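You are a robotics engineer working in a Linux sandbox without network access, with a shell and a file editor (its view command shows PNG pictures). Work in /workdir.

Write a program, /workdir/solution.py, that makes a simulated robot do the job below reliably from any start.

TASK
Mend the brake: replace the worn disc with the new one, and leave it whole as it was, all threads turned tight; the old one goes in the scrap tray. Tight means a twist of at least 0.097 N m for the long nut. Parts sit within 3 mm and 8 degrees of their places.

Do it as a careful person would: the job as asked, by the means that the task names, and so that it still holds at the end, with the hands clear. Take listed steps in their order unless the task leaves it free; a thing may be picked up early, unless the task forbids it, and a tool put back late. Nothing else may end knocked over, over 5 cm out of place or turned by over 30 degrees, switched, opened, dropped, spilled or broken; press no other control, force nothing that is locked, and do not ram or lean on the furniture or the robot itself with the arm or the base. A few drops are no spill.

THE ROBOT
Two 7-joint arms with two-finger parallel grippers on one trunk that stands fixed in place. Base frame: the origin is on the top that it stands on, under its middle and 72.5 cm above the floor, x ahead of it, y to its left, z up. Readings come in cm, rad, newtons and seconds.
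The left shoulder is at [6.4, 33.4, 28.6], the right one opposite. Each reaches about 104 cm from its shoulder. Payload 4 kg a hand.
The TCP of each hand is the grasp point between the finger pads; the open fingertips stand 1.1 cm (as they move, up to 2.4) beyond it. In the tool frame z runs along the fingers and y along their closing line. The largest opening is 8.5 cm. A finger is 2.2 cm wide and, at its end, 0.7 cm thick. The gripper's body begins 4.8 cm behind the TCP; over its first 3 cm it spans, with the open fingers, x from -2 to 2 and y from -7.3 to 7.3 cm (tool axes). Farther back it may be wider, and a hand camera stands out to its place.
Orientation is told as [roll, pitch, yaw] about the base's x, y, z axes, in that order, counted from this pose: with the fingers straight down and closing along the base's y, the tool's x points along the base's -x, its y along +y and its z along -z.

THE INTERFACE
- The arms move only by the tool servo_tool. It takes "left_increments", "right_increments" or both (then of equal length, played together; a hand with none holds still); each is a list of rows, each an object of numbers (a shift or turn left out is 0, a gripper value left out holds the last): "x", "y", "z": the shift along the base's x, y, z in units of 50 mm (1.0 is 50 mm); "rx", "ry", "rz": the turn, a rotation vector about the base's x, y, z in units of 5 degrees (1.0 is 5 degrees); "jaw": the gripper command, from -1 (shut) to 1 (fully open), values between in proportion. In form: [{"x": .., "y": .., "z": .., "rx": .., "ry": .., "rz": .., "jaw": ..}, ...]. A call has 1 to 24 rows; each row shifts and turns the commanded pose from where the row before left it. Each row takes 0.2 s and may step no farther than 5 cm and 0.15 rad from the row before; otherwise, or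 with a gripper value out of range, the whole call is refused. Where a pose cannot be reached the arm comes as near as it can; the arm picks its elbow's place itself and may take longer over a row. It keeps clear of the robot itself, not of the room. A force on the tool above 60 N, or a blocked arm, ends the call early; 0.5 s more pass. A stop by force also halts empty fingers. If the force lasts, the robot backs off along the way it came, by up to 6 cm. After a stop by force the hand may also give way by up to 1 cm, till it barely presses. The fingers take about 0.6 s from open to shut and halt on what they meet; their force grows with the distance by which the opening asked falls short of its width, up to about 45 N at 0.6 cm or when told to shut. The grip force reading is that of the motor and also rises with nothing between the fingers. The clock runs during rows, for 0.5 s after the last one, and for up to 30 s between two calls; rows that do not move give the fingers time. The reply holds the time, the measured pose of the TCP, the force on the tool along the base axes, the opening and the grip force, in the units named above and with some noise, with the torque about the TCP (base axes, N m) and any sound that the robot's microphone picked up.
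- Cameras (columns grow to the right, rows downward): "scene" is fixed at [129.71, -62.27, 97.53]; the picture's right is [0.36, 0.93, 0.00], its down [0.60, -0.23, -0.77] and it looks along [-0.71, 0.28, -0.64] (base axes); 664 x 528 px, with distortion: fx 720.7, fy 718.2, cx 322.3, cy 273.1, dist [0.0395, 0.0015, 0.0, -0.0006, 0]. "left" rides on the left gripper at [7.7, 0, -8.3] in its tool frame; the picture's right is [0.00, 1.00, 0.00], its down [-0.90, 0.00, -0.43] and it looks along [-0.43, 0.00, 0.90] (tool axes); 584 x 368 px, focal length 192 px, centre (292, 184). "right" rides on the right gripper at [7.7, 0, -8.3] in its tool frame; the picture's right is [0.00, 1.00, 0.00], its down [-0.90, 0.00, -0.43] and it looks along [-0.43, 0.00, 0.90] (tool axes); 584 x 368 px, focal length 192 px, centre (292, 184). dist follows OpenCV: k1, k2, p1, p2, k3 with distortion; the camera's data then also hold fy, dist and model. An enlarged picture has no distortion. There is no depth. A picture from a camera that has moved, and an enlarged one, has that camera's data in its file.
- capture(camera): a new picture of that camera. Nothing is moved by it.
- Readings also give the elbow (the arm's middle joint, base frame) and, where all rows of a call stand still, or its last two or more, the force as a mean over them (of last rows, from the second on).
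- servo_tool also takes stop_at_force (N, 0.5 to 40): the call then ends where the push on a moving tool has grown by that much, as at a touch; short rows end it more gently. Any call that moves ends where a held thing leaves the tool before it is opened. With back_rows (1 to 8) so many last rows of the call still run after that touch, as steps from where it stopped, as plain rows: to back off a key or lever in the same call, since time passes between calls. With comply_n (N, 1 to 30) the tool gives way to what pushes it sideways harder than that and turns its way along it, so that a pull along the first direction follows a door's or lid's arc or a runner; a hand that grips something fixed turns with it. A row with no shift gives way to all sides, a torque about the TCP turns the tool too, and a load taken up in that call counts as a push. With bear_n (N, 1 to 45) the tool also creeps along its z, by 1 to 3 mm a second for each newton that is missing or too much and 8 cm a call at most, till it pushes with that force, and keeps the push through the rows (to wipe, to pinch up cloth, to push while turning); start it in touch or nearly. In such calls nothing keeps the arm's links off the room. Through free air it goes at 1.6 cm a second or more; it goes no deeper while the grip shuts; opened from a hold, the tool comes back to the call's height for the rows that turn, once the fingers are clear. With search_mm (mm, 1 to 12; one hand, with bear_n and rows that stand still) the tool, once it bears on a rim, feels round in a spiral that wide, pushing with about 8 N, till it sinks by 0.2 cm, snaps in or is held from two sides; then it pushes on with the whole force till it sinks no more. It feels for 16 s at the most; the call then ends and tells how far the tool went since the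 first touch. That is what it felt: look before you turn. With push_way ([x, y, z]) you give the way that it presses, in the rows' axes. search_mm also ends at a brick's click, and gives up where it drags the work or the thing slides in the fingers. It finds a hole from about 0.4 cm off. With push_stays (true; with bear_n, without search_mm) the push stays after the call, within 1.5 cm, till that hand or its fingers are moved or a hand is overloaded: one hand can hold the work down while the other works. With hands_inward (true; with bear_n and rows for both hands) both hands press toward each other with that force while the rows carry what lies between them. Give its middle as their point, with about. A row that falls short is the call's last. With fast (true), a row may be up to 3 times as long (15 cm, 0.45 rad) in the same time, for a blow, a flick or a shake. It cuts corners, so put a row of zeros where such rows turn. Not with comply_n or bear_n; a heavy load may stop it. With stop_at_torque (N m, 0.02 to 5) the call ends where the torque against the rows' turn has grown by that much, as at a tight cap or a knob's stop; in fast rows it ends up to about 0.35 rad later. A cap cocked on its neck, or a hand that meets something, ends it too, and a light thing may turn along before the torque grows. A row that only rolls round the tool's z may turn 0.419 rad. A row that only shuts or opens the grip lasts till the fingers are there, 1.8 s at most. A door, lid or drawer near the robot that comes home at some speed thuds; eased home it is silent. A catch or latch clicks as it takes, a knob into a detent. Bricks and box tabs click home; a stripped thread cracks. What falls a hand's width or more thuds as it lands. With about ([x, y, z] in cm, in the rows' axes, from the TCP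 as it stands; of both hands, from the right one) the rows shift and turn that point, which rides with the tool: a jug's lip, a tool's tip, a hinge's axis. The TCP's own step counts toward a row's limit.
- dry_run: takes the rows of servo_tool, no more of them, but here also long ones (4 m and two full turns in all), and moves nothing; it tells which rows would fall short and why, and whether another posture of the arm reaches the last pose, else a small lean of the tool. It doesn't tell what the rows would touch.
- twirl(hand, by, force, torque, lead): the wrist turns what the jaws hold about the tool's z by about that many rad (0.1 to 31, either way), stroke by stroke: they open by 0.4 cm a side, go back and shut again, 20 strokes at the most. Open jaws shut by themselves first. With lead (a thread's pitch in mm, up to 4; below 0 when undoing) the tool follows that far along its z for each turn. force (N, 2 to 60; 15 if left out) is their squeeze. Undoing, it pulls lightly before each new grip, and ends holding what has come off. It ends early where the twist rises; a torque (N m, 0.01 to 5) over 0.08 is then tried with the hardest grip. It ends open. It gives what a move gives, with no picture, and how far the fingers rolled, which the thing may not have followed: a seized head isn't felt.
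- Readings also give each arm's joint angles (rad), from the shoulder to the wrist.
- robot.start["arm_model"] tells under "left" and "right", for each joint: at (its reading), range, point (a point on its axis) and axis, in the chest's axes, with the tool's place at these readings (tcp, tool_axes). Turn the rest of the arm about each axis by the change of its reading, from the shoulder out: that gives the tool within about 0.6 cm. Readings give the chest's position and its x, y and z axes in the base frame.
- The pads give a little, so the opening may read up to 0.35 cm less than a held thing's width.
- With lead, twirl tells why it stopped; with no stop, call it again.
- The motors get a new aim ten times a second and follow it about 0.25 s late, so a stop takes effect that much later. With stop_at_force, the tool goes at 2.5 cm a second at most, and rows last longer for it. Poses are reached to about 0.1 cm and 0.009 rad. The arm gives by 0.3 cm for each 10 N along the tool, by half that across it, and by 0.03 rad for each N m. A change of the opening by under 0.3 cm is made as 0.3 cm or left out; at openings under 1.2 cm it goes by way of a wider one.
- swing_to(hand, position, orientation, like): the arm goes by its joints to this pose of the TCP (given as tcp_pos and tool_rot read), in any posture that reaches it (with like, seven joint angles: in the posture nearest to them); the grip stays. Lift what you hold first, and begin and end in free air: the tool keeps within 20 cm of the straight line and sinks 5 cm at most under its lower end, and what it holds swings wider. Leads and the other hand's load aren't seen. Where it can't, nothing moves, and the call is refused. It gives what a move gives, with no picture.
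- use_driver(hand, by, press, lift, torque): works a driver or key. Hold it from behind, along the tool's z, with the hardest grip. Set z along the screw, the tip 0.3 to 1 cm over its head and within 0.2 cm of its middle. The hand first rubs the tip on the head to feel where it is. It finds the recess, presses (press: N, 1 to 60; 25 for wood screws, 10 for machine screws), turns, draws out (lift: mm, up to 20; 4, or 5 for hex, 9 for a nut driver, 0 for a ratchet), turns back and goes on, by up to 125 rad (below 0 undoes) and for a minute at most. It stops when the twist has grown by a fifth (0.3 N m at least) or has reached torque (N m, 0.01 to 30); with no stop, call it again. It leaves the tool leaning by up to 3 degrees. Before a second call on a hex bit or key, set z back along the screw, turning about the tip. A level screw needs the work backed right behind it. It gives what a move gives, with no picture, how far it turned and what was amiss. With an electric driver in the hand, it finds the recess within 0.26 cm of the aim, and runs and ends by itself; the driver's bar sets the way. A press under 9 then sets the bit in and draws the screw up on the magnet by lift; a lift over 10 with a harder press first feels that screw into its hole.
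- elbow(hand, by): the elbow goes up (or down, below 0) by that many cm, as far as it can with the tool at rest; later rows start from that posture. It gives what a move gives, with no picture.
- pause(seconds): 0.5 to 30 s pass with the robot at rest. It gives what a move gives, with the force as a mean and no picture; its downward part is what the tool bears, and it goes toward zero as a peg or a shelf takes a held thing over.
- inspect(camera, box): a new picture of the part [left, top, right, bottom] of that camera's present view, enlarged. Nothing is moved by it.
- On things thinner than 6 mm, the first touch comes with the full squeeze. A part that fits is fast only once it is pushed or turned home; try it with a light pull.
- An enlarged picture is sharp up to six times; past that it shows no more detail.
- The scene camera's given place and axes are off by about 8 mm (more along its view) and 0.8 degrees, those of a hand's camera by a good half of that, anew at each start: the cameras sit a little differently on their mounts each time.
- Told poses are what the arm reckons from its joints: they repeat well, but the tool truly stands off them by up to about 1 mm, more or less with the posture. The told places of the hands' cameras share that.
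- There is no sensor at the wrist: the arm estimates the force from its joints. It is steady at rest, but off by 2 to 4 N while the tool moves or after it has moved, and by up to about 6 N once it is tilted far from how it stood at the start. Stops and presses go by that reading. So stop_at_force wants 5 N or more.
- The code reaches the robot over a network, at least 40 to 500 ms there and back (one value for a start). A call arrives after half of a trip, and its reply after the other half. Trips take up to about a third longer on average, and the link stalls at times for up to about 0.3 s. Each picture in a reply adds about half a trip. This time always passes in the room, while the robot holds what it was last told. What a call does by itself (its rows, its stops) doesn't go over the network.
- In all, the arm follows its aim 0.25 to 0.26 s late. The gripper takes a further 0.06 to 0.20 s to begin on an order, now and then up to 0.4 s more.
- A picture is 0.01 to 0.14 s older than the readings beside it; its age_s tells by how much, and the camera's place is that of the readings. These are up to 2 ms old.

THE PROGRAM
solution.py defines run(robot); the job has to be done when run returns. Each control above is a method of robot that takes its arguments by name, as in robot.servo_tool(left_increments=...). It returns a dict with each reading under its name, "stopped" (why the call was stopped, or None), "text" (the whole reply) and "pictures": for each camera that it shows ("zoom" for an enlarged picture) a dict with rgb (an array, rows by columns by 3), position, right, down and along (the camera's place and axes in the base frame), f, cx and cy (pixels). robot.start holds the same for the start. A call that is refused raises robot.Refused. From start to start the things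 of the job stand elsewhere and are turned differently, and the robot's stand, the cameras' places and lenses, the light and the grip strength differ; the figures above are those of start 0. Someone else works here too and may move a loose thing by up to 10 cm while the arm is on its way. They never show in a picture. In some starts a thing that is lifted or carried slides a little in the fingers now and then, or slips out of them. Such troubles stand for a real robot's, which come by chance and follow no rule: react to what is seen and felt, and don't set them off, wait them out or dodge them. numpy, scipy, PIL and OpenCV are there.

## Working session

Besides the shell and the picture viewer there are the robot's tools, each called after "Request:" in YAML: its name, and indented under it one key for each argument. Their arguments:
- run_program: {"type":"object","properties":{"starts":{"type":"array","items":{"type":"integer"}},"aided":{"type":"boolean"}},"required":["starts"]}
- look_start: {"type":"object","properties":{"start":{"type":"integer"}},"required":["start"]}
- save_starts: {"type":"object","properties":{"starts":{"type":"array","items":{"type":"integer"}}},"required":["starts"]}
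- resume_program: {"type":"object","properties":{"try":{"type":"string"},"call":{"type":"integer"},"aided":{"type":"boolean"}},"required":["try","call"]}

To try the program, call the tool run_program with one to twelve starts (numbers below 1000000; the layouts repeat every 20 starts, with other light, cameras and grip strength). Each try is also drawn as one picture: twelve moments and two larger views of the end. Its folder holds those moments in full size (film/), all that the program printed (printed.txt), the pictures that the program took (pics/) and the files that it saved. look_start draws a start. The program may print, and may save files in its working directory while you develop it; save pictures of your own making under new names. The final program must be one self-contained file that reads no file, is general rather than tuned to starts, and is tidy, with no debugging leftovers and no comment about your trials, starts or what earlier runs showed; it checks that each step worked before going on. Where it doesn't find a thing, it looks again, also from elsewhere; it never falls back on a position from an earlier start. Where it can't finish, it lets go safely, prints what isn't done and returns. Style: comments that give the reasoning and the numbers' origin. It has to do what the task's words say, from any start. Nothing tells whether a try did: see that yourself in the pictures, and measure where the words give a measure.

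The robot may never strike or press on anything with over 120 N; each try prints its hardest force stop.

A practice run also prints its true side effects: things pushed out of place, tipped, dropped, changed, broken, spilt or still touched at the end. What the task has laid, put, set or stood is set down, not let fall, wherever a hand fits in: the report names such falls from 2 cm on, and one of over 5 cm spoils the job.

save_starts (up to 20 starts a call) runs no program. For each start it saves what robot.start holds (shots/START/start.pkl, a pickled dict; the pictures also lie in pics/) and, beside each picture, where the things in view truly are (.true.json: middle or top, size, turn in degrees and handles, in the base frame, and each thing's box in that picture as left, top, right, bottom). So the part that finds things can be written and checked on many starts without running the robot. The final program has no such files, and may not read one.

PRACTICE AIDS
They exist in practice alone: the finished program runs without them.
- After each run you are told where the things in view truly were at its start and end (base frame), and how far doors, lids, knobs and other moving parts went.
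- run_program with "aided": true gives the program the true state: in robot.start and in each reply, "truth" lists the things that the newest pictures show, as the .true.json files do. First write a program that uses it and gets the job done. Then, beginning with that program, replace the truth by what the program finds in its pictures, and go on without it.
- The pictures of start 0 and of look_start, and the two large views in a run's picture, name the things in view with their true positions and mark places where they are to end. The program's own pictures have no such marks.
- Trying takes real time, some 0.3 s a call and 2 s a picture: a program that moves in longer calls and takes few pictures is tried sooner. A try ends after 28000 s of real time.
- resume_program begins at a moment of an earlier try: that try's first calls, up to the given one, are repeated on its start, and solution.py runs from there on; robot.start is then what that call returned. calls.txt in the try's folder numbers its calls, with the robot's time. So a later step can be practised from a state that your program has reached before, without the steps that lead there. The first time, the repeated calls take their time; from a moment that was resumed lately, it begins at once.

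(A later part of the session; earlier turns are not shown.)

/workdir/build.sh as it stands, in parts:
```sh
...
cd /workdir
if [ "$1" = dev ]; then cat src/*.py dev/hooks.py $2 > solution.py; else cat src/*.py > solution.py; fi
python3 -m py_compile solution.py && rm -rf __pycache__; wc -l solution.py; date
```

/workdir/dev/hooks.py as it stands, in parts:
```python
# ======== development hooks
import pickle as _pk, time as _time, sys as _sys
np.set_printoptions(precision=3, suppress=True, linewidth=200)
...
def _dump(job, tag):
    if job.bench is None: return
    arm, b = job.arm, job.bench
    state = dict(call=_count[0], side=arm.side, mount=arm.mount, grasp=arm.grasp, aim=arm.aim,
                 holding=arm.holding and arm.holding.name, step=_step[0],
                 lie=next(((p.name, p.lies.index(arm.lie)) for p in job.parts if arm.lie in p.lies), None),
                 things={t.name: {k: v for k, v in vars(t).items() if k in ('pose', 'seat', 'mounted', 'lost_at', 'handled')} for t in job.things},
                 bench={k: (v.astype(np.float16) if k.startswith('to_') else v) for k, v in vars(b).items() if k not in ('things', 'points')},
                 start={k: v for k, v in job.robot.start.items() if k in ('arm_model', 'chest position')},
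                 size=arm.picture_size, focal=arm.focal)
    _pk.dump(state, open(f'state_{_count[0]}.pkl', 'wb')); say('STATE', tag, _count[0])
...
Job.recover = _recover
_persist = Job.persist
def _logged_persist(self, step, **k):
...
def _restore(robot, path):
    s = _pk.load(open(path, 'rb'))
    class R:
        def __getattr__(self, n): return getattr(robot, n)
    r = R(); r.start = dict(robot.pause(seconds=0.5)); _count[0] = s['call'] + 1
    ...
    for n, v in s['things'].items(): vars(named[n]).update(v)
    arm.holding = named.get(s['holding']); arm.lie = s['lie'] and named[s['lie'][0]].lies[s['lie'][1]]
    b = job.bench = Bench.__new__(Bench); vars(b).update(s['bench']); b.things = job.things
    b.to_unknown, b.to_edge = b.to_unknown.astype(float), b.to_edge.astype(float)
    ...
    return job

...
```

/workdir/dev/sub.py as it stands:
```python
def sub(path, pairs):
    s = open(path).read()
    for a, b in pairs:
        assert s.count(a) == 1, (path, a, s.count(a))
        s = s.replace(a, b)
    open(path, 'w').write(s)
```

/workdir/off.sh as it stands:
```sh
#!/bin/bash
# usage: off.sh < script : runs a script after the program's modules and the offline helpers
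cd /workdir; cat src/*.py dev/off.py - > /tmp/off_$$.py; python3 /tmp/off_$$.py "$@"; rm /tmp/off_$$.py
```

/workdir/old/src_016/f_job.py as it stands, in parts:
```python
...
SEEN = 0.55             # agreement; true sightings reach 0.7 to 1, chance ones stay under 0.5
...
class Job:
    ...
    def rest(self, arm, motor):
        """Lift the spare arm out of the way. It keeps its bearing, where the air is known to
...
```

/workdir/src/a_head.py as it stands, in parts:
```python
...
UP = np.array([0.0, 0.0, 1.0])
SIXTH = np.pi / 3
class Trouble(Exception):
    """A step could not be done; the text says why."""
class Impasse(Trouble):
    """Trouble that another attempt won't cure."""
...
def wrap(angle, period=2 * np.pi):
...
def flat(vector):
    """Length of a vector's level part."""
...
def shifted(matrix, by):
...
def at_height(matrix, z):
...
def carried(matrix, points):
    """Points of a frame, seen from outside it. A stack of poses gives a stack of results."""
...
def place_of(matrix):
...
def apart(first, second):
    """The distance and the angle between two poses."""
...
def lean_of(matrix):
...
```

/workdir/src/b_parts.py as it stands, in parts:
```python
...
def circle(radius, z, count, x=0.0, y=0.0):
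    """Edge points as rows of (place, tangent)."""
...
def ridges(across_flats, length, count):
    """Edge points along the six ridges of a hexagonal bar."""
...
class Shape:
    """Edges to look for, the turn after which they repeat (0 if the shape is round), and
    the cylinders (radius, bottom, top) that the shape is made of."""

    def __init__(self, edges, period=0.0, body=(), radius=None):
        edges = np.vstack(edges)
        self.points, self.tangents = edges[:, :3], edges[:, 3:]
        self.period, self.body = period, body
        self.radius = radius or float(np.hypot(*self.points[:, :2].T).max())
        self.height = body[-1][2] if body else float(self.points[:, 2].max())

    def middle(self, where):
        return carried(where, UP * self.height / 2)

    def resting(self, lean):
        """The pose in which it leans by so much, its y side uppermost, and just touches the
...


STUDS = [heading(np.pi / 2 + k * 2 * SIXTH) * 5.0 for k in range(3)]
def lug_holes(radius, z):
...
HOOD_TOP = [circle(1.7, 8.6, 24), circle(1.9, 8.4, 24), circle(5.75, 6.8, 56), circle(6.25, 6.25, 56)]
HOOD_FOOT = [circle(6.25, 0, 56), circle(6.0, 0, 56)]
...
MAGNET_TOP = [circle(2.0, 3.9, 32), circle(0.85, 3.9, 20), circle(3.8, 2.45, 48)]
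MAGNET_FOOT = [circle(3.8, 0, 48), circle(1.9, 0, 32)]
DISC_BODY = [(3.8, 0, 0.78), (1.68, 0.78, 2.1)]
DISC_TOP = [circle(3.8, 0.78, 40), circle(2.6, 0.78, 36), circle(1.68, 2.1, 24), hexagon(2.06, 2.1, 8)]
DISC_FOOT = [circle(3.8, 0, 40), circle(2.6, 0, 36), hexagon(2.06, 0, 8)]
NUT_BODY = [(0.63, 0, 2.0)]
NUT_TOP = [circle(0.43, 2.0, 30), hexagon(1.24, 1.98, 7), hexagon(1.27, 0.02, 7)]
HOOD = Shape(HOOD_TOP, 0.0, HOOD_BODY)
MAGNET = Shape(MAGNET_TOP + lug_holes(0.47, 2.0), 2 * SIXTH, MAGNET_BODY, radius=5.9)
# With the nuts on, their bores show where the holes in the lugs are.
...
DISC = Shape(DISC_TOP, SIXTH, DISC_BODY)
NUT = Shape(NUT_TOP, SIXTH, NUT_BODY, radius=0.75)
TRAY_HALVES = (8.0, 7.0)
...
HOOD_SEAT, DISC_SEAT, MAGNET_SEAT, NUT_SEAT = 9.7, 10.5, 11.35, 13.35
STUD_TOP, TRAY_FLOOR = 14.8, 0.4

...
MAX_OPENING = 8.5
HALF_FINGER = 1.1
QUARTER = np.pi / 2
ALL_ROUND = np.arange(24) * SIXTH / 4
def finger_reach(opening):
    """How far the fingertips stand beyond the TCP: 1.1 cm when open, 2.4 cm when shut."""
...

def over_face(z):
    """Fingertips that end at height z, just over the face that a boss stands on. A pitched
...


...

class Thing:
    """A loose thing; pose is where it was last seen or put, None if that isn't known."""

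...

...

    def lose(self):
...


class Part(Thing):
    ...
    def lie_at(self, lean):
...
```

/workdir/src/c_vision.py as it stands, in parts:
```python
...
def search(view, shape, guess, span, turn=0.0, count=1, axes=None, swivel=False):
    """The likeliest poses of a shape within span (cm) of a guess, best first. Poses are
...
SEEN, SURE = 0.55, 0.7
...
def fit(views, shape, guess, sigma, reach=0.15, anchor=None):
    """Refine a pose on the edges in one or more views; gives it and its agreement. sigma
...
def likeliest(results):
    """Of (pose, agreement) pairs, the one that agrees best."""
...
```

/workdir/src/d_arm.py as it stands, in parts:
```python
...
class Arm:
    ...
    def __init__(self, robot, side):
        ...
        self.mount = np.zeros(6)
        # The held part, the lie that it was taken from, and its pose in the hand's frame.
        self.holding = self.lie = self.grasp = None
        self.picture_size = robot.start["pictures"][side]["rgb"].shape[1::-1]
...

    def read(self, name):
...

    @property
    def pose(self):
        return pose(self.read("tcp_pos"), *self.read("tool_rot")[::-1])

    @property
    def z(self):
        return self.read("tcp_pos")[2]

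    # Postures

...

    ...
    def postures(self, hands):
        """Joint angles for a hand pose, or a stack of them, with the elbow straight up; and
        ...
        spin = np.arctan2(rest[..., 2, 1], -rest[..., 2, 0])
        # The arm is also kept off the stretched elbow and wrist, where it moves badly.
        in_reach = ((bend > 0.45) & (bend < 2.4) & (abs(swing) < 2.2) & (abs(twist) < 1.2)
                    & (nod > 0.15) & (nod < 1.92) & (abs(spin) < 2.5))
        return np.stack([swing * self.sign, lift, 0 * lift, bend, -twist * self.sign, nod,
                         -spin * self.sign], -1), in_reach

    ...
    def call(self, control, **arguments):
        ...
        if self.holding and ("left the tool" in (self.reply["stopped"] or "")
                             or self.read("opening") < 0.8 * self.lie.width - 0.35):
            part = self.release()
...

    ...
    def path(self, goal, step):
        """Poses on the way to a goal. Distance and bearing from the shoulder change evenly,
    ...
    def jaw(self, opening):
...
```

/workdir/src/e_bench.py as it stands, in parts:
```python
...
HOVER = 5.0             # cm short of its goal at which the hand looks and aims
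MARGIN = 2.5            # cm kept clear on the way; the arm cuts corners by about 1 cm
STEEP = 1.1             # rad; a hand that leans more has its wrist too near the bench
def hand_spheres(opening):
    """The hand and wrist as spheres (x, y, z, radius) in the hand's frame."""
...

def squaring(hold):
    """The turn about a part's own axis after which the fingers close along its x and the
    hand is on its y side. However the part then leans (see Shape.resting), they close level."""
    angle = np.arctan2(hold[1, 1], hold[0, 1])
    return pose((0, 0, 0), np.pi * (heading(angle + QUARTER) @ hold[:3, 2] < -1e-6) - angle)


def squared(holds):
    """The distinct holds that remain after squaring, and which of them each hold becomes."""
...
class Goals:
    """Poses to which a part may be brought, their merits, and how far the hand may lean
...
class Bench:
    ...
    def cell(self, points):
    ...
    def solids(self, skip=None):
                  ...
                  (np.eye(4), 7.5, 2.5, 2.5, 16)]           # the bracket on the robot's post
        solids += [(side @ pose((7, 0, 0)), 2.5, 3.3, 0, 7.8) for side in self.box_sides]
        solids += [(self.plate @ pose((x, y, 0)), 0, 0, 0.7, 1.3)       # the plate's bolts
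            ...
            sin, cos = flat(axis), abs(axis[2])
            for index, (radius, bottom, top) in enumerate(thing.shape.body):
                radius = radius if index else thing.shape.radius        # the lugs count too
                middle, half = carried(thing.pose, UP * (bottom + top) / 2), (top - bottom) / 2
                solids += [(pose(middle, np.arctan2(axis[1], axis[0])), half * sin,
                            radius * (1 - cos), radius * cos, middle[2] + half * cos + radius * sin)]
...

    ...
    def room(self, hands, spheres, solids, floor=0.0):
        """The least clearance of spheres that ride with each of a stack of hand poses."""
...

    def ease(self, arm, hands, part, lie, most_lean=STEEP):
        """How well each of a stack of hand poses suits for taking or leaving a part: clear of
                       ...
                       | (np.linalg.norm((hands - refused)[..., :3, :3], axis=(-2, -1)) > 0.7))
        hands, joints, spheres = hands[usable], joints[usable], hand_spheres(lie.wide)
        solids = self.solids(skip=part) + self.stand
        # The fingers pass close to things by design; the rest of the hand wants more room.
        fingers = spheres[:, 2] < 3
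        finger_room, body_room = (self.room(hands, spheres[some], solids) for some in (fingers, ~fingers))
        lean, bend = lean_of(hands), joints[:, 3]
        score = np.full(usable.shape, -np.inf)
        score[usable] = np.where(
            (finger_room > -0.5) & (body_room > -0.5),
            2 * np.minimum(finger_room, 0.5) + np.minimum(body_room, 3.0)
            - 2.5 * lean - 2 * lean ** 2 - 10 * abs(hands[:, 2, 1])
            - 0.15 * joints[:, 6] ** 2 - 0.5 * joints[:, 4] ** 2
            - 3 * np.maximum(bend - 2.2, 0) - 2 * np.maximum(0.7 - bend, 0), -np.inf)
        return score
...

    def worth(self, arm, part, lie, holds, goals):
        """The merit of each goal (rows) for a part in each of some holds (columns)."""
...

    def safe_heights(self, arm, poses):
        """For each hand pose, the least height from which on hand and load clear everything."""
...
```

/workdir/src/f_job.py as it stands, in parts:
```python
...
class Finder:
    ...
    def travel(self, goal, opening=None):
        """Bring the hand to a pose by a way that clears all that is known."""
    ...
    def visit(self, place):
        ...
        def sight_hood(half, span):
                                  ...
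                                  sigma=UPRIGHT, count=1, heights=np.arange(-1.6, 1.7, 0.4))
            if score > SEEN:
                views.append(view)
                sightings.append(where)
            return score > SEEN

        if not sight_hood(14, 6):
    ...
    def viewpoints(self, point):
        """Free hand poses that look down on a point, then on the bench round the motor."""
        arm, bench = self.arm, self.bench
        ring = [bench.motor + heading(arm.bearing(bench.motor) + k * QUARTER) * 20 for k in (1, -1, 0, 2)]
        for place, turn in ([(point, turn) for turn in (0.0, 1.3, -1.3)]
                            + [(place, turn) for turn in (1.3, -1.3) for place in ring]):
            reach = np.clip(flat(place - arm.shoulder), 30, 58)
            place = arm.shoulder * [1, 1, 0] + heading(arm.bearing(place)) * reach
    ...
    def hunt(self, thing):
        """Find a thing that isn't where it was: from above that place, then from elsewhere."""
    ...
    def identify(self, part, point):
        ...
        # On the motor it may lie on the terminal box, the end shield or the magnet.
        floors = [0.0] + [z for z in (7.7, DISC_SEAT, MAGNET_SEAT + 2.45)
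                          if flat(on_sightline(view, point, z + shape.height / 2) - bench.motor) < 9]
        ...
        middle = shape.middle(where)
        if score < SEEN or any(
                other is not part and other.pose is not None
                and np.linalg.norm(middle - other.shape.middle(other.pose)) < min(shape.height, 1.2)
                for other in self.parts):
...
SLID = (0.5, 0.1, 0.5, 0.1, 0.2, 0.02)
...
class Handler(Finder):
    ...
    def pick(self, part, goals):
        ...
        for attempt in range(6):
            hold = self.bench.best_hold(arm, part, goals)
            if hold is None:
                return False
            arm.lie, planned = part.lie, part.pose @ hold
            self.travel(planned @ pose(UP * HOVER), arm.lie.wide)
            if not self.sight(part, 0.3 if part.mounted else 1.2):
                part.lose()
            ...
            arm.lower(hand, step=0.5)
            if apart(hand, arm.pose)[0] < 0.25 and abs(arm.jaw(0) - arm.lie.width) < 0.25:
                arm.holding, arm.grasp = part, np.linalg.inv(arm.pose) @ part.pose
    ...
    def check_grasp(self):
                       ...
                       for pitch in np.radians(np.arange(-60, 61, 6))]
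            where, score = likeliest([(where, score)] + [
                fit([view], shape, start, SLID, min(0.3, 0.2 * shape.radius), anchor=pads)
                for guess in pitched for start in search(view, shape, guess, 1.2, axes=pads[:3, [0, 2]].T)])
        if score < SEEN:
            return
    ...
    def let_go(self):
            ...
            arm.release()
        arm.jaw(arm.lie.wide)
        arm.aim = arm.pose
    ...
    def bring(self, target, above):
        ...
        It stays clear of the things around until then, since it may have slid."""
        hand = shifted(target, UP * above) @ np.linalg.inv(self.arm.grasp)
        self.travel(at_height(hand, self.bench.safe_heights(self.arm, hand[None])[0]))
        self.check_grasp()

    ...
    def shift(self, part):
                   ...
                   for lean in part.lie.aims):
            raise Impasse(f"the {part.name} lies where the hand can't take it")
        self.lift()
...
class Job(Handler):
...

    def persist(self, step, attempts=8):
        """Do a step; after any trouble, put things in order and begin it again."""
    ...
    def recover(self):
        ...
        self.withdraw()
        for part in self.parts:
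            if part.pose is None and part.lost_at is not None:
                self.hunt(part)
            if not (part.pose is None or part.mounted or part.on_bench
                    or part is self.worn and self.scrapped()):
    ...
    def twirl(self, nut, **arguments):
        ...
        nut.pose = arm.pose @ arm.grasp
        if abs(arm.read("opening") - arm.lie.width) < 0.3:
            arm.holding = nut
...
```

```bash
cd /workdir && cat > /tmp/ed1.py <<'E'
import sys; sys.path.insert(0,'dev')
from sub import sub
s=open('src/b_parts.py').read()
i=s.index('def over_face(z):'); j=s.index('class Thing:')
new='''def over_face(z, aside=0.0):
    """Fingertips that end at height z, just over the face that a boss stands on. A pitched
    hand grips nearer to its tips' lower corner, and that corner stays at this height."""
    return lambda pitch: (aside or -0.5 * np.clip(pitch / 0.3, -1, 1), 0,
                          z + HALF_FINGER * abs(np.sin(pitch)))


def past_edge(y, z):
    """Fingertips that reach 0.7 cm beyond a point on a rim."""
    return lambda pitch: (-0.7 * np.sin(pitch), y, z - 0.7 * np.cos(pitch))


def by_nuts_end(start):
    """Fingertips on a lying nut, from some way along it: one corner clears the bench now, and
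    the other once the nut stands."""
    return lambda pitch: (np.sign(pitch) * (HALF_FINGER * abs(np.cos(pitch)) - 0.55), 0,
                          start + HALF_FINGER * abs(np.sin(pitch)))


class Grip:
    """One way to hold a part. The fingers close on width, with their tips' middle at
    tips(pitch), from any of the yaws and pitches (degrees, to either side). These count in
    the part's frame, or in another one that is given within it."""

    def __init__(self, width, tips, yaws, pitches, frame=np.eye(4)):
        self.width = width
        # The opening on the way in and out. Beside a nut on the motor there is little room.
        self.wide = min(width + (1.1 if width < 2.5 else 1.6), MAX_OPENING)
        pitches = np.radians(sorted({side * pitch for pitch in pitches for side in (1, -1)}))
        self.holds = np.array([frame @ pose((0, 0, 0), yaw) @ pose(tips(pitch), 0, pitch)
                               @ pose(UP * finger_reach(width))
                               for pitch in pitches for yaw in yaws])


class Lie:
    """One way in which a part can rest: it leans by lean and shows the edges of shape. The
    first of its grips is the proper one; the others serve to get it out of a corner. It may be
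    set down at the leans in aims: onward, which is a step nearer to upright, or else as it was."""

    def __init__(self, lean, shape, grips, onward=0.0):
        self.lean, self.shape, self.grips, self.aims = lean, shape, grips, sorted({onward, lean})


def round_lies(shape, top, foot, boss, face, rim, onward):
    """The lies of a part with a boss (its width) on a face (its height). Upright or on its
    side it is held by the boss; upside down by its rim: (width, tips, yaws)."""
    both, under = (Shape(edges, shape.period, shape.body, shape.lugs) for edges in (top + foot[:1], foot))
    return [Lie(0.0, shape, [Grip(boss, over_face(face + 0.25), ALL_ROUND, range(0, 46, 5))]),
            Lie(QUARTER, both, [Grip(boss, over_face(face + 0.25), ALL_ROUND, range(30, 91, 10))]),
            Lie(np.pi, under, [Grip(*rim, range(120, 181, 15))], onward)]


# A hand near the bench can pitch by 35 degrees to the camera's side and 60 to the other, so a
# hold turns a part by little more than a quarter turn. Hood and magnet rest on their side in
# between. The disc can't, but it tips upright by itself from under 80 degrees.
HOOD_LIES = round_lies(HOOD, HOOD_TOP, HOOD_FOOT, 3.8, 6.85,
                       (0.25, past_edge(6.12, 0.9), ALL_ROUND), QUARTER)
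MAGNET_LIES = round_lies(MAGNET, MAGNET_TOP, MAGNET_FOOT + lug_holes(0.55, 1.2), 4.0, 2.45,
                         (7.6, past_edge(0, 0.6), QUARTER + ALL_ROUND[::4]), QUARTER)
DISC_LIES = round_lies(DISC, DISC_TOP, DISC_FOOT, 3.4, 0.72,
                       (7.6, past_edge(0, 0.4), ALL_ROUND), np.radians(73))
# A lying nut turns two ridges to the fingers, or its ends. In a corner, the pads' edges will do.
ENDWISE = pose(UP * 1.0, roll=-QUARTER)
NUT_LIES = [Lie(0.0, NUT, [Grip(1.3, over_face(0.85), ALL_ROUND[::4], range(0, 21, 5)),
                           Grip(1.3, over_face(0.4, aside=0.7), ALL_ROUND[::4], range(0, 41, 10))]),
            Lie(QUARTER, Shape(NUT_TOP + [circle(0.43, 0, 30), ridges(1.27, 2.0, 14)], SIXTH, NUT_BODY),
                [Grip(1.45, by_nuts_end(0.22), (QUARTER, -QUARTER), range(30, 91, 5)),
                 Grip(1.45, by_nuts_end(0.9), (QUARTER, -QUARTER), range(40, 91, 10)),
                 Grip(2.0, over_face(-0.5), (0, np.pi), range(0, 51, 10), ENDWISE)])]


'''
s=s[:i]+new+s[j:]
open('src/b_parts.py','w').write(s)
sub('src/b_parts.py',[
('''    """Edges to look for, the turn after which they repeat (0 if the shape is round), and
    the cylinders (radius, bottom, top) that the shape is made of."""

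    def __init__(self, edges, period=0.0, body=(), radius=None):
        edges = np.vstack(edges)
        self.points, self.tangents = edges[:, :3], edges[:, 3:]
        self.period, self.body = period, body
        self.radius = radius or float(np.hypot(*self.points[:, :2].T).max())
''','''    """Edges to look for, the turn after which they repeat (0 if the shape is round), and
    the cylinders that the shape is made of: body as (radius, bottom, top) on its axis, and
    lugs as (radius, bottom, top, x, y) beside it."""

    def __init__(self, edges, period=0.0, body=(), lugs=()):
        edges = np.vstack(edges)
        self.points, self.tangents = edges[:, :3], edges[:, 3:]
        self.period, self.body, self.lugs = period, body, lugs
        self.radius = max([np.hypot(*self.points[:, :2].T).max()]
                          + [radius + np.hypot(x, y) for radius, _, _, x, y in lugs])
'''),
('MAGNET_FOOT = [circle(3.8, 0, 48), circle(1.9, 0, 32)]','MAGNET_FOOT = [circle(3.79, 0, 48), circle(1.85, 0, 32)]\nMAGNET_LUGS = [(0.9, 1.2, 2.0, *stud[:2]) for stud in STUDS]'),
('MAGNET_BODY, radius=5.9)','MAGNET_BODY, MAGNET_LUGS)'),
('NUT = Shape(NUT_TOP, SIXTH, NUT_BODY, radius=0.75)','NUT = Shape(NUT_TOP, SIXTH, NUT_BODY)'),
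('''    @property
    def on_bench(self):''','''    @property
    def like_poses(self):
        """The poses that describe how it rests: a lying nut is the same from both ends."""
        lying_nut = self.shape is NUT and self.lie.lean
        return [self.pose] + [self.pose @ pose(UP * NUT.height, pitch=np.pi)] * bool(lying_nut)

    @property
    def on_bench(self):'''),
])
sub('src/d_arm.py',[
('''        # The held part, the lie that it was taken from, and its pose in the hand's frame.
        self.holding = self.lie = self.grasp = None''','''        # The held part, the lie that it was taken from, the grip, and its pose in the hand's frame.
        self.holding = self.lie = self.grip = self.grasp = None'''),
('0.8 * self.lie.width - 0.35','0.8 * self.grip.width - 0.35'),
('''        # The arm is also kept off the stretched elbow and wrist, where it moves badly.
        in_reach = ((bend > 0.45) & (bend < 2.4) & (abs(swing) < 2.2) & (abs(twist) < 1.2)
                    & (nod > 0.15) & (nod < 1.92) & (abs(spin) < 2.5))
''','''        # A hand that points away from the shoulder gets there by nodding backwards.
        back = abs(twist) > 2.0
        twist, nod, spin = wrap(twist + np.pi * back), np.where(back, -nod, nod), wrap(spin + np.pi * back)
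        # The arm is also kept off the stretched elbow, where it moves badly.
        in_reach = (bend > 0.45) & (bend < 2.4) & (abs(swing) < 2.2) & (abs(nod) < 1.92) & (abs(spin) < 2.95)
'''),
])
s=open('src/e_bench.py').read()
i=s.index('    def safe_heights(self')
s=s[:i]+'''    def safe_heights(self, poses, spheres, solids, margins=MARGIN):
        """For each hand pose, the least height from which on spheres clear everything."""
        low, high = np.full(len(poses), -0.5), np.full(len(poses), 36.0)
        for halving in range(7):
            lift = (low + high) / 2
            lifted = poses.copy()
            lifted[:, 2, 3] += lift
            free = self.room(lifted, spheres, solids, floor=-np.inf) >= margins
            low, high = np.where(free, low, lift), np.where(free, lift, high)
        # Over the bare bench, 4 cm leave room for a nut or disc that has been moved into the way.
        lowest = (carried(poses, spheres[:, :3])[..., 2] - spheres[:, 3]).min(1)
        return poses[:, 2, 3] + np.maximum(np.maximum(high, 0), 4.0 - lowest)

    def route(self, arm, goal, step):
        """Poses that lead to a goal. Of a straight and some bowed ways the one is taken that
        stays lowest and well on the bench, so that what slips comes to least harm."""
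        straight = np.array([arm.aim] + arm.path(goal, step))
        spheres, solids = hand_spheres(arm.read("opening")), self.solids(skip=arm.holding)
        if arm.holding:
            spheres = np.vstack([spheres, load_spheres(arm)])
        ends, index = straight[[0, -1]], np.arange(len(straight))
        end_room = np.maximum(self.room(ends, spheres, solids, floor=-np.inf) - 0.1, 0)
        across = np.cross(UP, place_of(goal - arm.aim)) * np.sin(np.pi * index / index[-1])[:, None]

        def bowed(share):
            poses = straight.copy()
            poses[:, :3, 3] += share * across
            # Where the way begins or ends close to something, the margin grows from there.
            from_ends = np.linalg.norm(place_of(poses[:, None] - ends)[..., :2], axis=2)
            margins = np.minimum((end_room + 0.4 * from_ends).min(1), MARGIN)
            heights = self.safe_heights(poses, spheres, solids, margins)
            # Keep each height for the neighbouring poses too, and climb one step a row at most.
            poses[:, 2, 3] = (heights - step * np.maximum(abs(index[:, None] - index) - 1, 0)).max(1)
            return poses

        def cost(poses):
            way = np.linalg.norm(np.diff(place_of(poses), axis=0), axis=1).sum()
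            brink = np.maximum(12 - self.to_edge[self.cell(place_of(poses))], 0).mean()
            return (poses[:, 2, 3].mean() + 0.4 * way + 1.5 * brink * bool(arm.holding)
                    + 100 * (~arm.postures(poses)[1]).mean()
                    + 100 * (self.room(poses, spheres, self.stand) < 0).mean())

        def upright(hand, start, end):
            count = int(np.ceil(abs(end - start) / step))
            return [at_height(hand, z) for z in np.linspace(start, end, count + 1)[1:]]

        poses = min(map(bowed, (0, 0.15, -0.15, 0.3, -0.3)), key=cost)
        return (upright(arm.aim, arm.aim[2, 3], poses[0, 2, 3]) + list(poses[1:])
                + upright(goal, poses[-1, 2, 3], goal[2, 3]))


'''
i=s.index('    def worth(self'); j=s.index('    def safe_heights(self')
s=s[:i]+'''    def worth(self, arm, part, grip, holds, goals):
        """The merit of each goal (rows) for a part in each of some holds (columns)."""
        holds, which = squared(holds) if goals.free else (holds, np.arange(len(holds)))
        ease = self.ease(arm, goals.poses[:, None] @ holds, part, grip, goals.lean)
        return (ease + goals.merits[:, None])[:, which]

    def best_hold(self, arm, part, goals):
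        """The best way to take a part as it lies that also serves at a goal: the part's pose,
        a grip and one of its holds. None if there is none."""
        best, most = None, -np.inf
        # Only the proper grip will do for putting a part on the motor.
        for rank, grip in enumerate(part.lie.grips[:None if goals.free else 1]):
            for where in part.like_poses:
                score = self.ease(arm, where @ grip.holds, part, grip) - 1.5 * bool(rank)
                holds, score = grip.holds[np.isfinite(score)], score[np.isfinite(score)]
                if len(holds) and len(goals.poses):
                    score += self.worth(arm, part, grip, holds, goals).max(0)
                    if score.max() > most:
                        best, most = (where, grip, holds[score.argmax()]), score.max()
        return best

    def best_goal(self, arm, goals):
        """The pose to which the held part is best brought; None if no goal can be reached."""
        hold = np.linalg.inv(arm.grasp)
        score = self.worth(arm, arm.holding, arm.grip, hold[None], goals)[:, 0]
        if not np.isfinite(score).any():
            return None
        return goals.poses[score.argmax()] @ (squaring(hold) if goals.free else np.eye(4))

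    def sites(self, arm, spots, part, radius):
        """How well spots on the bench suit a part: with room round it, away from the edge and
        the robot's stand, and in the ring (29 to 67 cm out) that an upright hand reaches."""
        out, off_motor = (spots - arm.shoulder)[:, :2], (spots - self.motor)[:, :2]
        reach, distance = np.linalg.norm(out, axis=1) + 1e-6, np.linalg.norm(off_motor, axis=1)
        # On its way out to the spot the arm should pass the post by 10 cm.
        share = np.clip(-out @ arm.shoulder[:2] / reach ** 2, 0, 1)
        past_post = np.linalg.norm(arm.shoulder[:2] + share[:, None] * out, axis=1)
        gap = np.minimum(self.gap(spots, self.solids(skip=part) + self.stand),
                         self.to_unknown[self.cell(spots)] - 2) - radius
        brink = self.to_edge[self.cell(spots)] - radius
        halfway = self.to_unknown[self.cell(self.motor + (spots - self.motor) * [[[0.4]], [[0.7]]])]
        # Gaps count up to what the open hand needs.
        score = (np.minimum(gap, 3.0) + 0.15 * np.minimum(gap, 5.0)
                 + 0.4 * np.minimum(brink, 5.0) + 0.12 * np.minimum(brink, 15.0)
                 - 0.08 * distance - 0.3 * np.maximum(7 - halfway.min(0), 0)
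                 - 0.3 * np.maximum(abs(reach - 48) - 19, 0) - 1.5 * np.maximum(10 - past_post, 0)
                 - 0.3 * np.maximum(13 - self.gap(spots, self.stand), 0))
        # One thing should not stand under the way from the motor to another.
        for other in self.things:
            if other is not part and other.pose is not None and not other.mounted:
                x, y, _ = place_of(other.pose) - self.motor
                angle = abs(wrap(np.arctan2(off_motor[:, 1], off_motor[:, 0]) - np.arctan2(y, x)))
                score -= 0.15 * np.maximum(6 - angle * np.minimum(distance, np.hypot(x, y)), 0)
        # A wide part stands safely with a quarter of its radius over the edge.
        return np.where((gap > 0.7) & (brink > -0.25 * radius) & (abs(reach - 50) < 30), score, -np.inf)

    def places(self, arm, part, lean, avoid=()):
        """Goals on the bare bench for a part at a lean, from which it can be taken on again."""
        spots = self.points[::4, ::4].reshape(-1, 3)
        spots = spots[np.linalg.norm(spots - self.motor, axis=1) < 48]
        radius = part.shape.radius if lean == 0 else np.hypot(part.shape.radius, part.shape.height / 2)
        # The way should be short, the more so with the weak holds on a part that has toppled.
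        score = (self.sites(arm, spots, part, radius) - (0.2 if part.lie.lean else 0.05)
                 * np.linalg.norm((spots - place_of(part.pose))[:, :2], axis=1))
        for spot in avoid:
            score[np.linalg.norm((spots - spot)[:, :2], axis=1) < 2 * radius + 1] = -np.inf
        # The magnet comes off last and needs much room: leave it a good place.
        magnet, = (thing for thing in self.things if thing.shape is MAGNET)
        if part is not magnet and (magnet.seat is None or magnet.mounted and not magnet.handled):
            later = self.sites(arm, spots, part, MAGNET.radius)
            top = np.argsort(-later)[:400]
            left = np.linalg.norm(spots[:, None] - spots[top], axis=2) > radius + MAGNET.radius + 1.5
            score += np.maximum(np.where(left, later[top], -np.inf).max(1), -20)
        chosen, merits = [], []
        while len(chosen) < 20 and np.isfinite(score.max()):
            chosen.append(pose(spots[score.argmax()]))
            merits.append(score.max())
            score[np.linalg.norm(spots - place_of(chosen[-1]), axis=1) < 3.5] = -np.inf
        chosen = np.reshape(chosen, (-1, 1, 4, 4))
        turns = chosen @ np.array([pose((0, 0, 0), yaw) for yaw in ALL_ROUND[::2]])
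        lie = part.lie_at(lean if lean >= QUARTER else 0.0)
        grip = lie.grips[0]
        if lie.lean:        # one hold has to take it up, and to right it further on the spot
            up, down = (self.ease(arm, turns[:, :, None] @ part.shape.resting(lean) @ squared(grip.holds)[0],
                                  part, grip) for lean in (lean, lie.aims[0]))
            again = (up + down.max(1, keepdims=True)).max(2)
        else:               # upright, it can be taken from any side
            again = self.ease(arm, chosen @ grip.holds, part, grip, part.seat_lean).max(1, keepdims=True)
        return Goals(turns @ part.shape.resting(lean), np.array(merits)[:, None] + again + np.zeros(12),
                     free=True)

'''+s[j:]
open('src/e_bench.py','w').write(s)
sub('src/e_bench.py',[
('''def squaring(hold):''','''def load_spheres(arm):
    """The held part as spheres in the hand's frame. A part that slides swings by some 18
    degrees; their radius covers half of that, and MARGIN the rest."""
    shape = arm.holding.shape
    ends = [circle(share * shape.radius, z, count)[:, :3] for z in (0, shape.height)
            for share, count in ((1, 16), (0.6, 8), (0, 1))]
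    hull = carried(arm.grasp, np.vstack(ends))
    return np.c_[hull, np.full(len(hull), 0.16 * shape.height)]


def squaring(hold):'''),
('''    angle = np.arctan2(hold[1, 1], hold[0, 1])
''','''    if abs(hold[2, 1]) > 0.7:           # they close along that axis, so it makes no odds
        return np.eye(4)
    angle = np.arctan2(hold[1, 1], hold[0, 1])
'''),
('2.5, 3.3, 0, 7.8)','2.5, 3.3, 0, BOX_TOP)'),
('''            for index, (radius, bottom, top) in enumerate(thing.shape.body):
                radius = radius if index else thing.shape.radius        # the lugs count too
                middle, half = carried(thing.pose, UP * (bottom + top) / 2), (top - bottom) / 2
''','''            for radius, bottom, top, x, y in [(*one, 0, 0) for one in thing.shape.body] + [*thing.shape.lugs]:
                middle, half = carried(thing.pose, (x, y, (bottom + top) / 2)), (top - bottom) / 2
'''),
('def ease(self, arm, hands, part, lie, most_lean=STEEP)','def ease(self, arm, hands, part, grip, most_lean=STEEP)'),
('hand_spheres(lie.wide)','hand_spheres(grip.wide)'),
('''        # The fingers pass close to things by design; the rest of the hand wants more room.
''','''        # The fingers pass close to things by design, and feel their way; the rest of the hand
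        # wants more room. The spheres stand out from the true shapes by about 0.5 cm.
'''),
('''            (finger_room > -0.5) & (body_room > -0.5),
            2 * np.minimum(finger_room, 0.5) + np.minimum(body_room, 3.0)
            - 2.5 * lean - 2 * lean ** 2 - 10 * abs(hands[:, 2, 1])
            - 0.15 * joints[:, 6] ** 2 - 0.5 * joints[:, 4] ** 2
''','''            (finger_room > -0.9) & (body_room > -0.5),
            2 * np.minimum(finger_room, 0.5) + 5 * np.minimum(finger_room + 0.1, 0)
            + np.minimum(body_room, 3.0) + 2 * np.minimum(body_room, 0.5)
            - 2.5 * lean - 2 * lean ** 2 - 10 * abs(hands[:, 2, 1])
            - 0.15 * spin ** 2 - 3 * np.maximum(spin - 2.4, 0) - 0.3 * joints[:, 4] ** 2
'''),
('lean, bend = lean_of(hands), joints[:, 3]','lean, bend, spin = lean_of(hands), joints[:, 3], abs(joints[:, 6])'),
])
sub('src/b_parts.py',[('STUD_TOP, TRAY_FLOOR = 14.8, 0.4','STUD_TOP, BOX_TOP, TRAY_FLOOR = 14.8, 8.3, 0.4')])
sub('src/f_job.py',[
('''        if score > SEEN:
            thing.pose = where
        return score > SEEN
''','''        # Less will do for a loose thing that is found just where it was.
        seen = score > SEEN or (score > 0.4 and not thing.mounted and apart(where, thing.pose)[0] < 0.3)
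        if seen:
            thing.pose = where
        return seen
'''),
('for z in (7.7, DISC_SEAT,','for z in (BOX_TOP, DISC_SEAT,'),
('''        if score < SEEN or any(
                other is not part and other.pose is not None
                and np.linalg''','''        # It must not be its twin, nor a poor likeness of something else that is known there.
        if score < SEEN or any(
                other is not part and other.pose is not None and (other.shape is shape or score < SURE)
                and np.linalg'''),
('''            if score > SEEN:
                part.pose = where
                return
        self.travel(back)''','''            if score > SEEN:
                sunk = part.shape.resting(lean_of(where))[2, 3] - where[2, 3]
                part.pose = shifted(where, UP * max(sunk, 0))       # nothing lies in the bench
                return
        self.travel(back)'''),
('''            hold = self.bench.best_hold(arm, part, goals)
            if hold is None:
                return False
            arm.lie, planned = part.lie, part.pose @ hold
            self.travel(planned @ pose(UP * HOVER), arm.lie.wide)
''','''            best = self.bench.best_hold(arm, part, goals)
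            if best is None:
                return False
            part.pose, arm.grip, hold = best
            arm.lie, planned = part.lie, part.pose @ hold
            self.travel(planned @ pose(UP * HOVER), arm.grip.wide)
'''),
('apart(hand, arm.pose)[0] < 0.25 and abs(arm.jaw(0) - arm.lie.width) < 0.25','apart(hand, arm.pose)[0] < 0.45 and abs(arm.jaw(0) - arm.grip.width) < 0.25'),
('''            where, score = likeliest([(where, score)] + [
                fit([view], shape, start, SLID, min(0.3, 0.2 * shape.radius), anchor=pads)
                for guess in pitched for start in search(view, shape, guess, 1.2, axes=pads[:3, [0, 2]].T)])
''','''            results = [(where, score)] + [
                fit([view], shape, start, SLID, min(0.3, 0.2 * shape.radius), anchor=pads)
                for guess in pitched for start in search(view, shape, guess, 1.5, axes=pads[:3, [0, 2]].T)]
            # A face looks much the same when it tilts the other way, so a large swing has to
            # agree better than a small one.
            where, score = max(results, key=lambda result: result[1] - 0.3 * apart(expected, result[0])[1])
'''),
('arm.jaw(arm.lie.wide)','arm.jaw(arm.grip.wide)'),
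('''        hand = shifted(target, UP * above) @ np.linalg.inv(self.arm.grasp)
        self.travel(at_height(hand, self.bench.safe_heights(self.arm, hand[None])[0]))
''','''        arm, bench = self.arm, self.bench
        hand = shifted(target, UP * above) @ np.linalg.inv(arm.grasp)
        z, = bench.safe_heights(hand[None], load_spheres(arm), bench.solids(skip=arm.holding))
        self.travel(at_height(hand, z))
'''),
('''            raise Impasse(f"the {part.name} lies where the hand can't take it")''',
'''            part.lose()                 # its pose may be wrong: it is to be looked at anew
            self.bench.refused.clear()
            raise Trouble(f"the {part.name} lies where the hand can't take it")'''),
('arm.read("opening") - arm.lie.width','arm.read("opening") - arm.grip.width'),
('''        for part in self.parts:
            if part.pose is None and part.lost_at is not None:
                self.hunt(part)
            if not''','''        for part in [part for part in self.parts if part.pose is None and part.lost_at is not None]:
            self.hunt(part)
            # What has fallen may have struck others.
            for other in self.parts:
                if (other is not part and other.pose is not None and not other.mounted
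                        and flat(place_of(other.pose - part.pose)) < other.shape.radius + 12):
                    self.hunt(other)
        for part in self.parts:
            if not'''),
('attempts=8','attempts=12'),
])
sub('dev/hooks.py',[
("arm.lie.width","arm.grip.width"),
("lie=next(((p.name, p.lies.index(arm.lie)) for p in job.parts if arm.lie in p.lies), None),","lie=next(((p.name, p.lies.index(arm.lie), arm.lie.grips.index(arm.grip)) for p in job.parts if arm.lie in p.lies), None),"),
("named[s['lie'][0]].lies[s['lie'][1]]\n","named[s['lie'][0]].lies[s['lie'][1]]; arm.grip = arm.lie and arm.lie.grips[(s['lie'] + (0,))[2]]\n"),
("import pickle as _pk,","import warnings; warnings.filterwarnings('ignore', 'Gimbal')\nimport pickle as _pk,"),
("_persist = Job.persist","_fin = Job.finish\ndef _finish(self):\n    _dump(self, 'finish'); return _fin(self)\nJob.finish = _finish\n_persist = Job.persist"),
])
E
PYTHONDONTWRITEBYTECODE=1 python3 /tmp/ed1.py && ./build.sh && cat dev/plan20.py
```

```text
1917 solution.py
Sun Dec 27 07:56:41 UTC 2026
ims=[]
for s in range(20):
    t=time.process_time()
    job, over, T = scene(s); b=job.bench; arm=job.arm
    out=[]; extra=[]
    plate_yaw=yaw_of(b.plate)
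    job.magnet.mount(pose(b.motor+UP*MAGNET_SEAT, plate_yaw)); b.studs=list(carried(job.magnet.pose, STUDS))
    for n,st in zip(job.nuts,b.studs): n.mount(at_height(pose(st,plate_yaw),NUT_SEAT))
    for part in (job.hood,*job.nuts,job.magnet):
        goals = Goals(part.pose, lean=part.seat_lean) if part.shape is NUT else b.places(arm, part, 0.0)
        hold=b.best_hold(arm,part,goals)
        if hold is None: out.append(part.name+' NOHOLD'); continue
        arm.holding,arm.lie,arm.grasp=part,part.lie,np.linalg.inv(hold); part.mounted=False
        target=b.best_goal(arm,b.places(arm,part,0.0))
        if target is None: out.append(part.name+' NOPLACE'); continue
        part.pose=target; arm.holding=None
        extra.append((place_of(target),part.shape.radius))
        out.append(f"{place_of(target)[:2].round().astype(int).tolist()} p{np.degrees(lean_of(hold)):.0f}")
    job.worn.mount(pose(b.motor+UP*DISC_SEAT)); h=b.best_hold(arm,job.worn,job.tray_places())
    out.append('| scrap '+('NO' if h is None else f'{np.degrees(lean_of(h)):.0f}')); job.worn.pose=None; job.new.seat=job.worn.seat
    ims.append(map_image(job,over,extra))
    for part in (job.new,job.magnet,*job.nuts,job.hood):
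        ways=6 if part.shape.period==SIXTH else 1
        h=b.best_hold(arm,part,Goals([turned(part.seat,k*SIXTH) for k in range(ways)],lean=part.seat_lean))
        out.append('NO' if h is None else f'{np.degrees(lean_of(h)):.0f}'); part.pose=part.seat
    print(s, b.motor[:2], ' '.join(out), f'{time.process_time()-t:.1f}s',flush=True)
sheet([ims[k] for k in (0,2,6,7,8,11,15,17)],4)
```

```bash
cd /workdir && python3 - <<'E'
s=open('dev/plan20.py').read()
s=s.replace("""        arm.holding,arm.lie,arm.grasp=part,part.lie,np.linalg.inv(hold); part.mounted=False""","""        _,arm.grip,hold=hold
        arm.holding,arm.lie,arm.grasp=part,part.lie,np.linalg.inv(hold); part.mounted=False""")
s=s.replace("""        part.pose=target; arm.holding=None
""","""        arm.aim=at_height(part.pose,16.2)@hold; arm.reply=dict(arm.reply); arm.reply[arm.side+'_opening']=arm.grip.width
        arm.reply[arm.side+'_joint angles']=arm.postures(arm.aim)[0]
        R=np.array(b.route(arm,shifted(target,UP*5)@hold,2.5)); zs=(R@arm.grasp)[:,2,3]
        extra+=[(p,0.3) for p in place_of(R@arm.grasp)*[1,1,0]]
        out.append(f"z{zs.max():.0f}{'' if arm.postures(R)[1].all() else '!!'}")
        part.pose=target; arm.holding=None
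""")
s=s.replace("lean_of(h))","lean_of(h[2]))")
open('dev/plan20.py','w').write(s)
E
./off.sh < dev/plan20.py
```

```text
0 [ 35. -18.] z19 [67, -4] p0 z17 [49, -8] p0 z17 [50, -27] p0 z17 [52, -14] p0 z18 [17, -15] p15 | scrap 0 30 15 0 0 0 0 2.8s
1 [ 55. -18.] z19 [38, -7] p0 z17 [70, -22] p0 z17 [41, -27] p0 z17 [70, -13] p0 z18 [23, -5] p0 | scrap 20 0 0 0 0 0 0 3.0s
2 [ 45. -18.] z19 [63, -6] p0 z17 [49, -4] p0 z17 [51, -31] p0 z17 [58, -28] p0 z18 [27, -22] p10 | scrap 0 0 10 0 0 0 0 2.9s
3 [ 45. -18.] z19 [61, 3] p0 z17 [33, -5] p0 z17 [31, -12] p0 z17 [61, -27] p0 z18 [22, -9] p0 | scrap 0 20 0 0 0 0 0 3.1s
4 [ 45. -18.] z19 [62, -5] p0 z17 [60, -23] p0 z17 [49, -4] p0 z17 [57, -28] p0 z18 [28, -14] p0 | scrap 5 25 0 0 0 0 0 3.0s
5 [ 55. -18.] z19 [37, -15] p0 z17 [55, -4] p0 z17 [61, -5] p0 z17 [70, -23] p0 z18 [30, -1] p0 | scrap 25 15 0 0 0 0 0 3.0s
6 [ 35. -18.] z19 [52, -8] p0 z17 [49, -28] p0 z17 [43, -31] p0 z17 [51, -25] p0 z18 [67, -6] p0 | scrap 0 30 0 0 0 0 0 2.8s
7 [ 35. -18.] z19 [52, -17] p0 z17 [41, -31] p0 z17 [48, -32] p0 z17 [63, -15] p0 z18 [64, -5] p0 | scrap 0 10 0 0 0 0 0 2.9s
8 [ 45. -18.] z19 [27, -16] p0 z17 [49, -31] p0 z17 [59, -27] p0 z17 [55, -30] p0 z18 [72, -33] p0 | scrap 0 25 0 0 0 0 0 2.7s
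9 [ 55. -18.] z19 [37, -10] p0 z17 [55, -4] p0 z17 [47, -2] p0 z17 [68, -8] p0 z18 [63, 0] p0 | scrap 15 10 0 0 0 0 0 2.8s
10 [ 55. -18.] z19 [37, -25] p0 z17 [63, -4] p0 z18 [68, -9] p0 z17 [70, -20] p0 z18 [73, -29] p0 | scrap 15 0 0 0 0 0 0 2.8s
11 [ 13. -15.] z19 [28, -2] p0 z18 [26, -23] p0 z17 [26, -16] p0 z17 [26, -27] p0 z18 [22, -45] p20 | scrap 10 0 20 0 0 0 0 2.5s
12 [ 45. -18.] z19 [63, -27] p0 z17 [59, -9] p0 z17 [32, -6] p0 z17 [58, -4] p0 z18 [27, -14] p0 | scrap 5 20 0 0 0 0 0 2.7s
13 [ 55. -18.] z19 [37, -16] p0 z17 [47, -4] p0 z17 [41, -5] p0 z17 [68, -8] p0 z18 [25, -4] p0 | scrap 5 10 0 0 0 0 0 2.8s
14 [ 45. -18.] z19 [64, -6] p0 z17 [49, -31] p0 z17 [42, -31] p0 z17 [35, -30] p0 z18 [29, -15] p0 | scrap 0 25 0 0 0 0 0 2.6s
15 [ 18. -15.] z19 [25, 1] p0 z17 [31, -19] p0 z17 [31, -13] p0 z17 [29, -28] p0 z18 [21, -31] p5 | scrap 15 10 5 0 0 0 0 2.4s
16 [ 55. -18.] z19 [30, -14] p0 z17 [68, -10] p0 z17 [45, -30] p0 z17 [66, -5] p0 z18 [19, -3] p0 | scrap 5 0 0 0 0 0 0 2.6s
17 [18.  5.] z19 [14, -13] p10 z17 [31, 9] p0 z17 [31, 2] p0 z17 [30, -4] p0 z18 [27, -24] p10 | scrap 0 5 10 0 0 0 10 2.6s
18 [ 55. -18.] z19 [72, -27] p0 z17 [69, -11] p0 z17 [40, -28] p0 z17 [57, -31] p0 z18 [18, -11] p5 | scrap 15 0 5 0 0 0 0 2.6s
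19 [ 45. -18.] z19 [63, -26] p0 z17 [49, -31] p0 z17 [42, -31] p0 z17 [63, -1] p0 z18 [61, -10] p0 | scrap 10 15 0 0 0 0 0 2.6s
```

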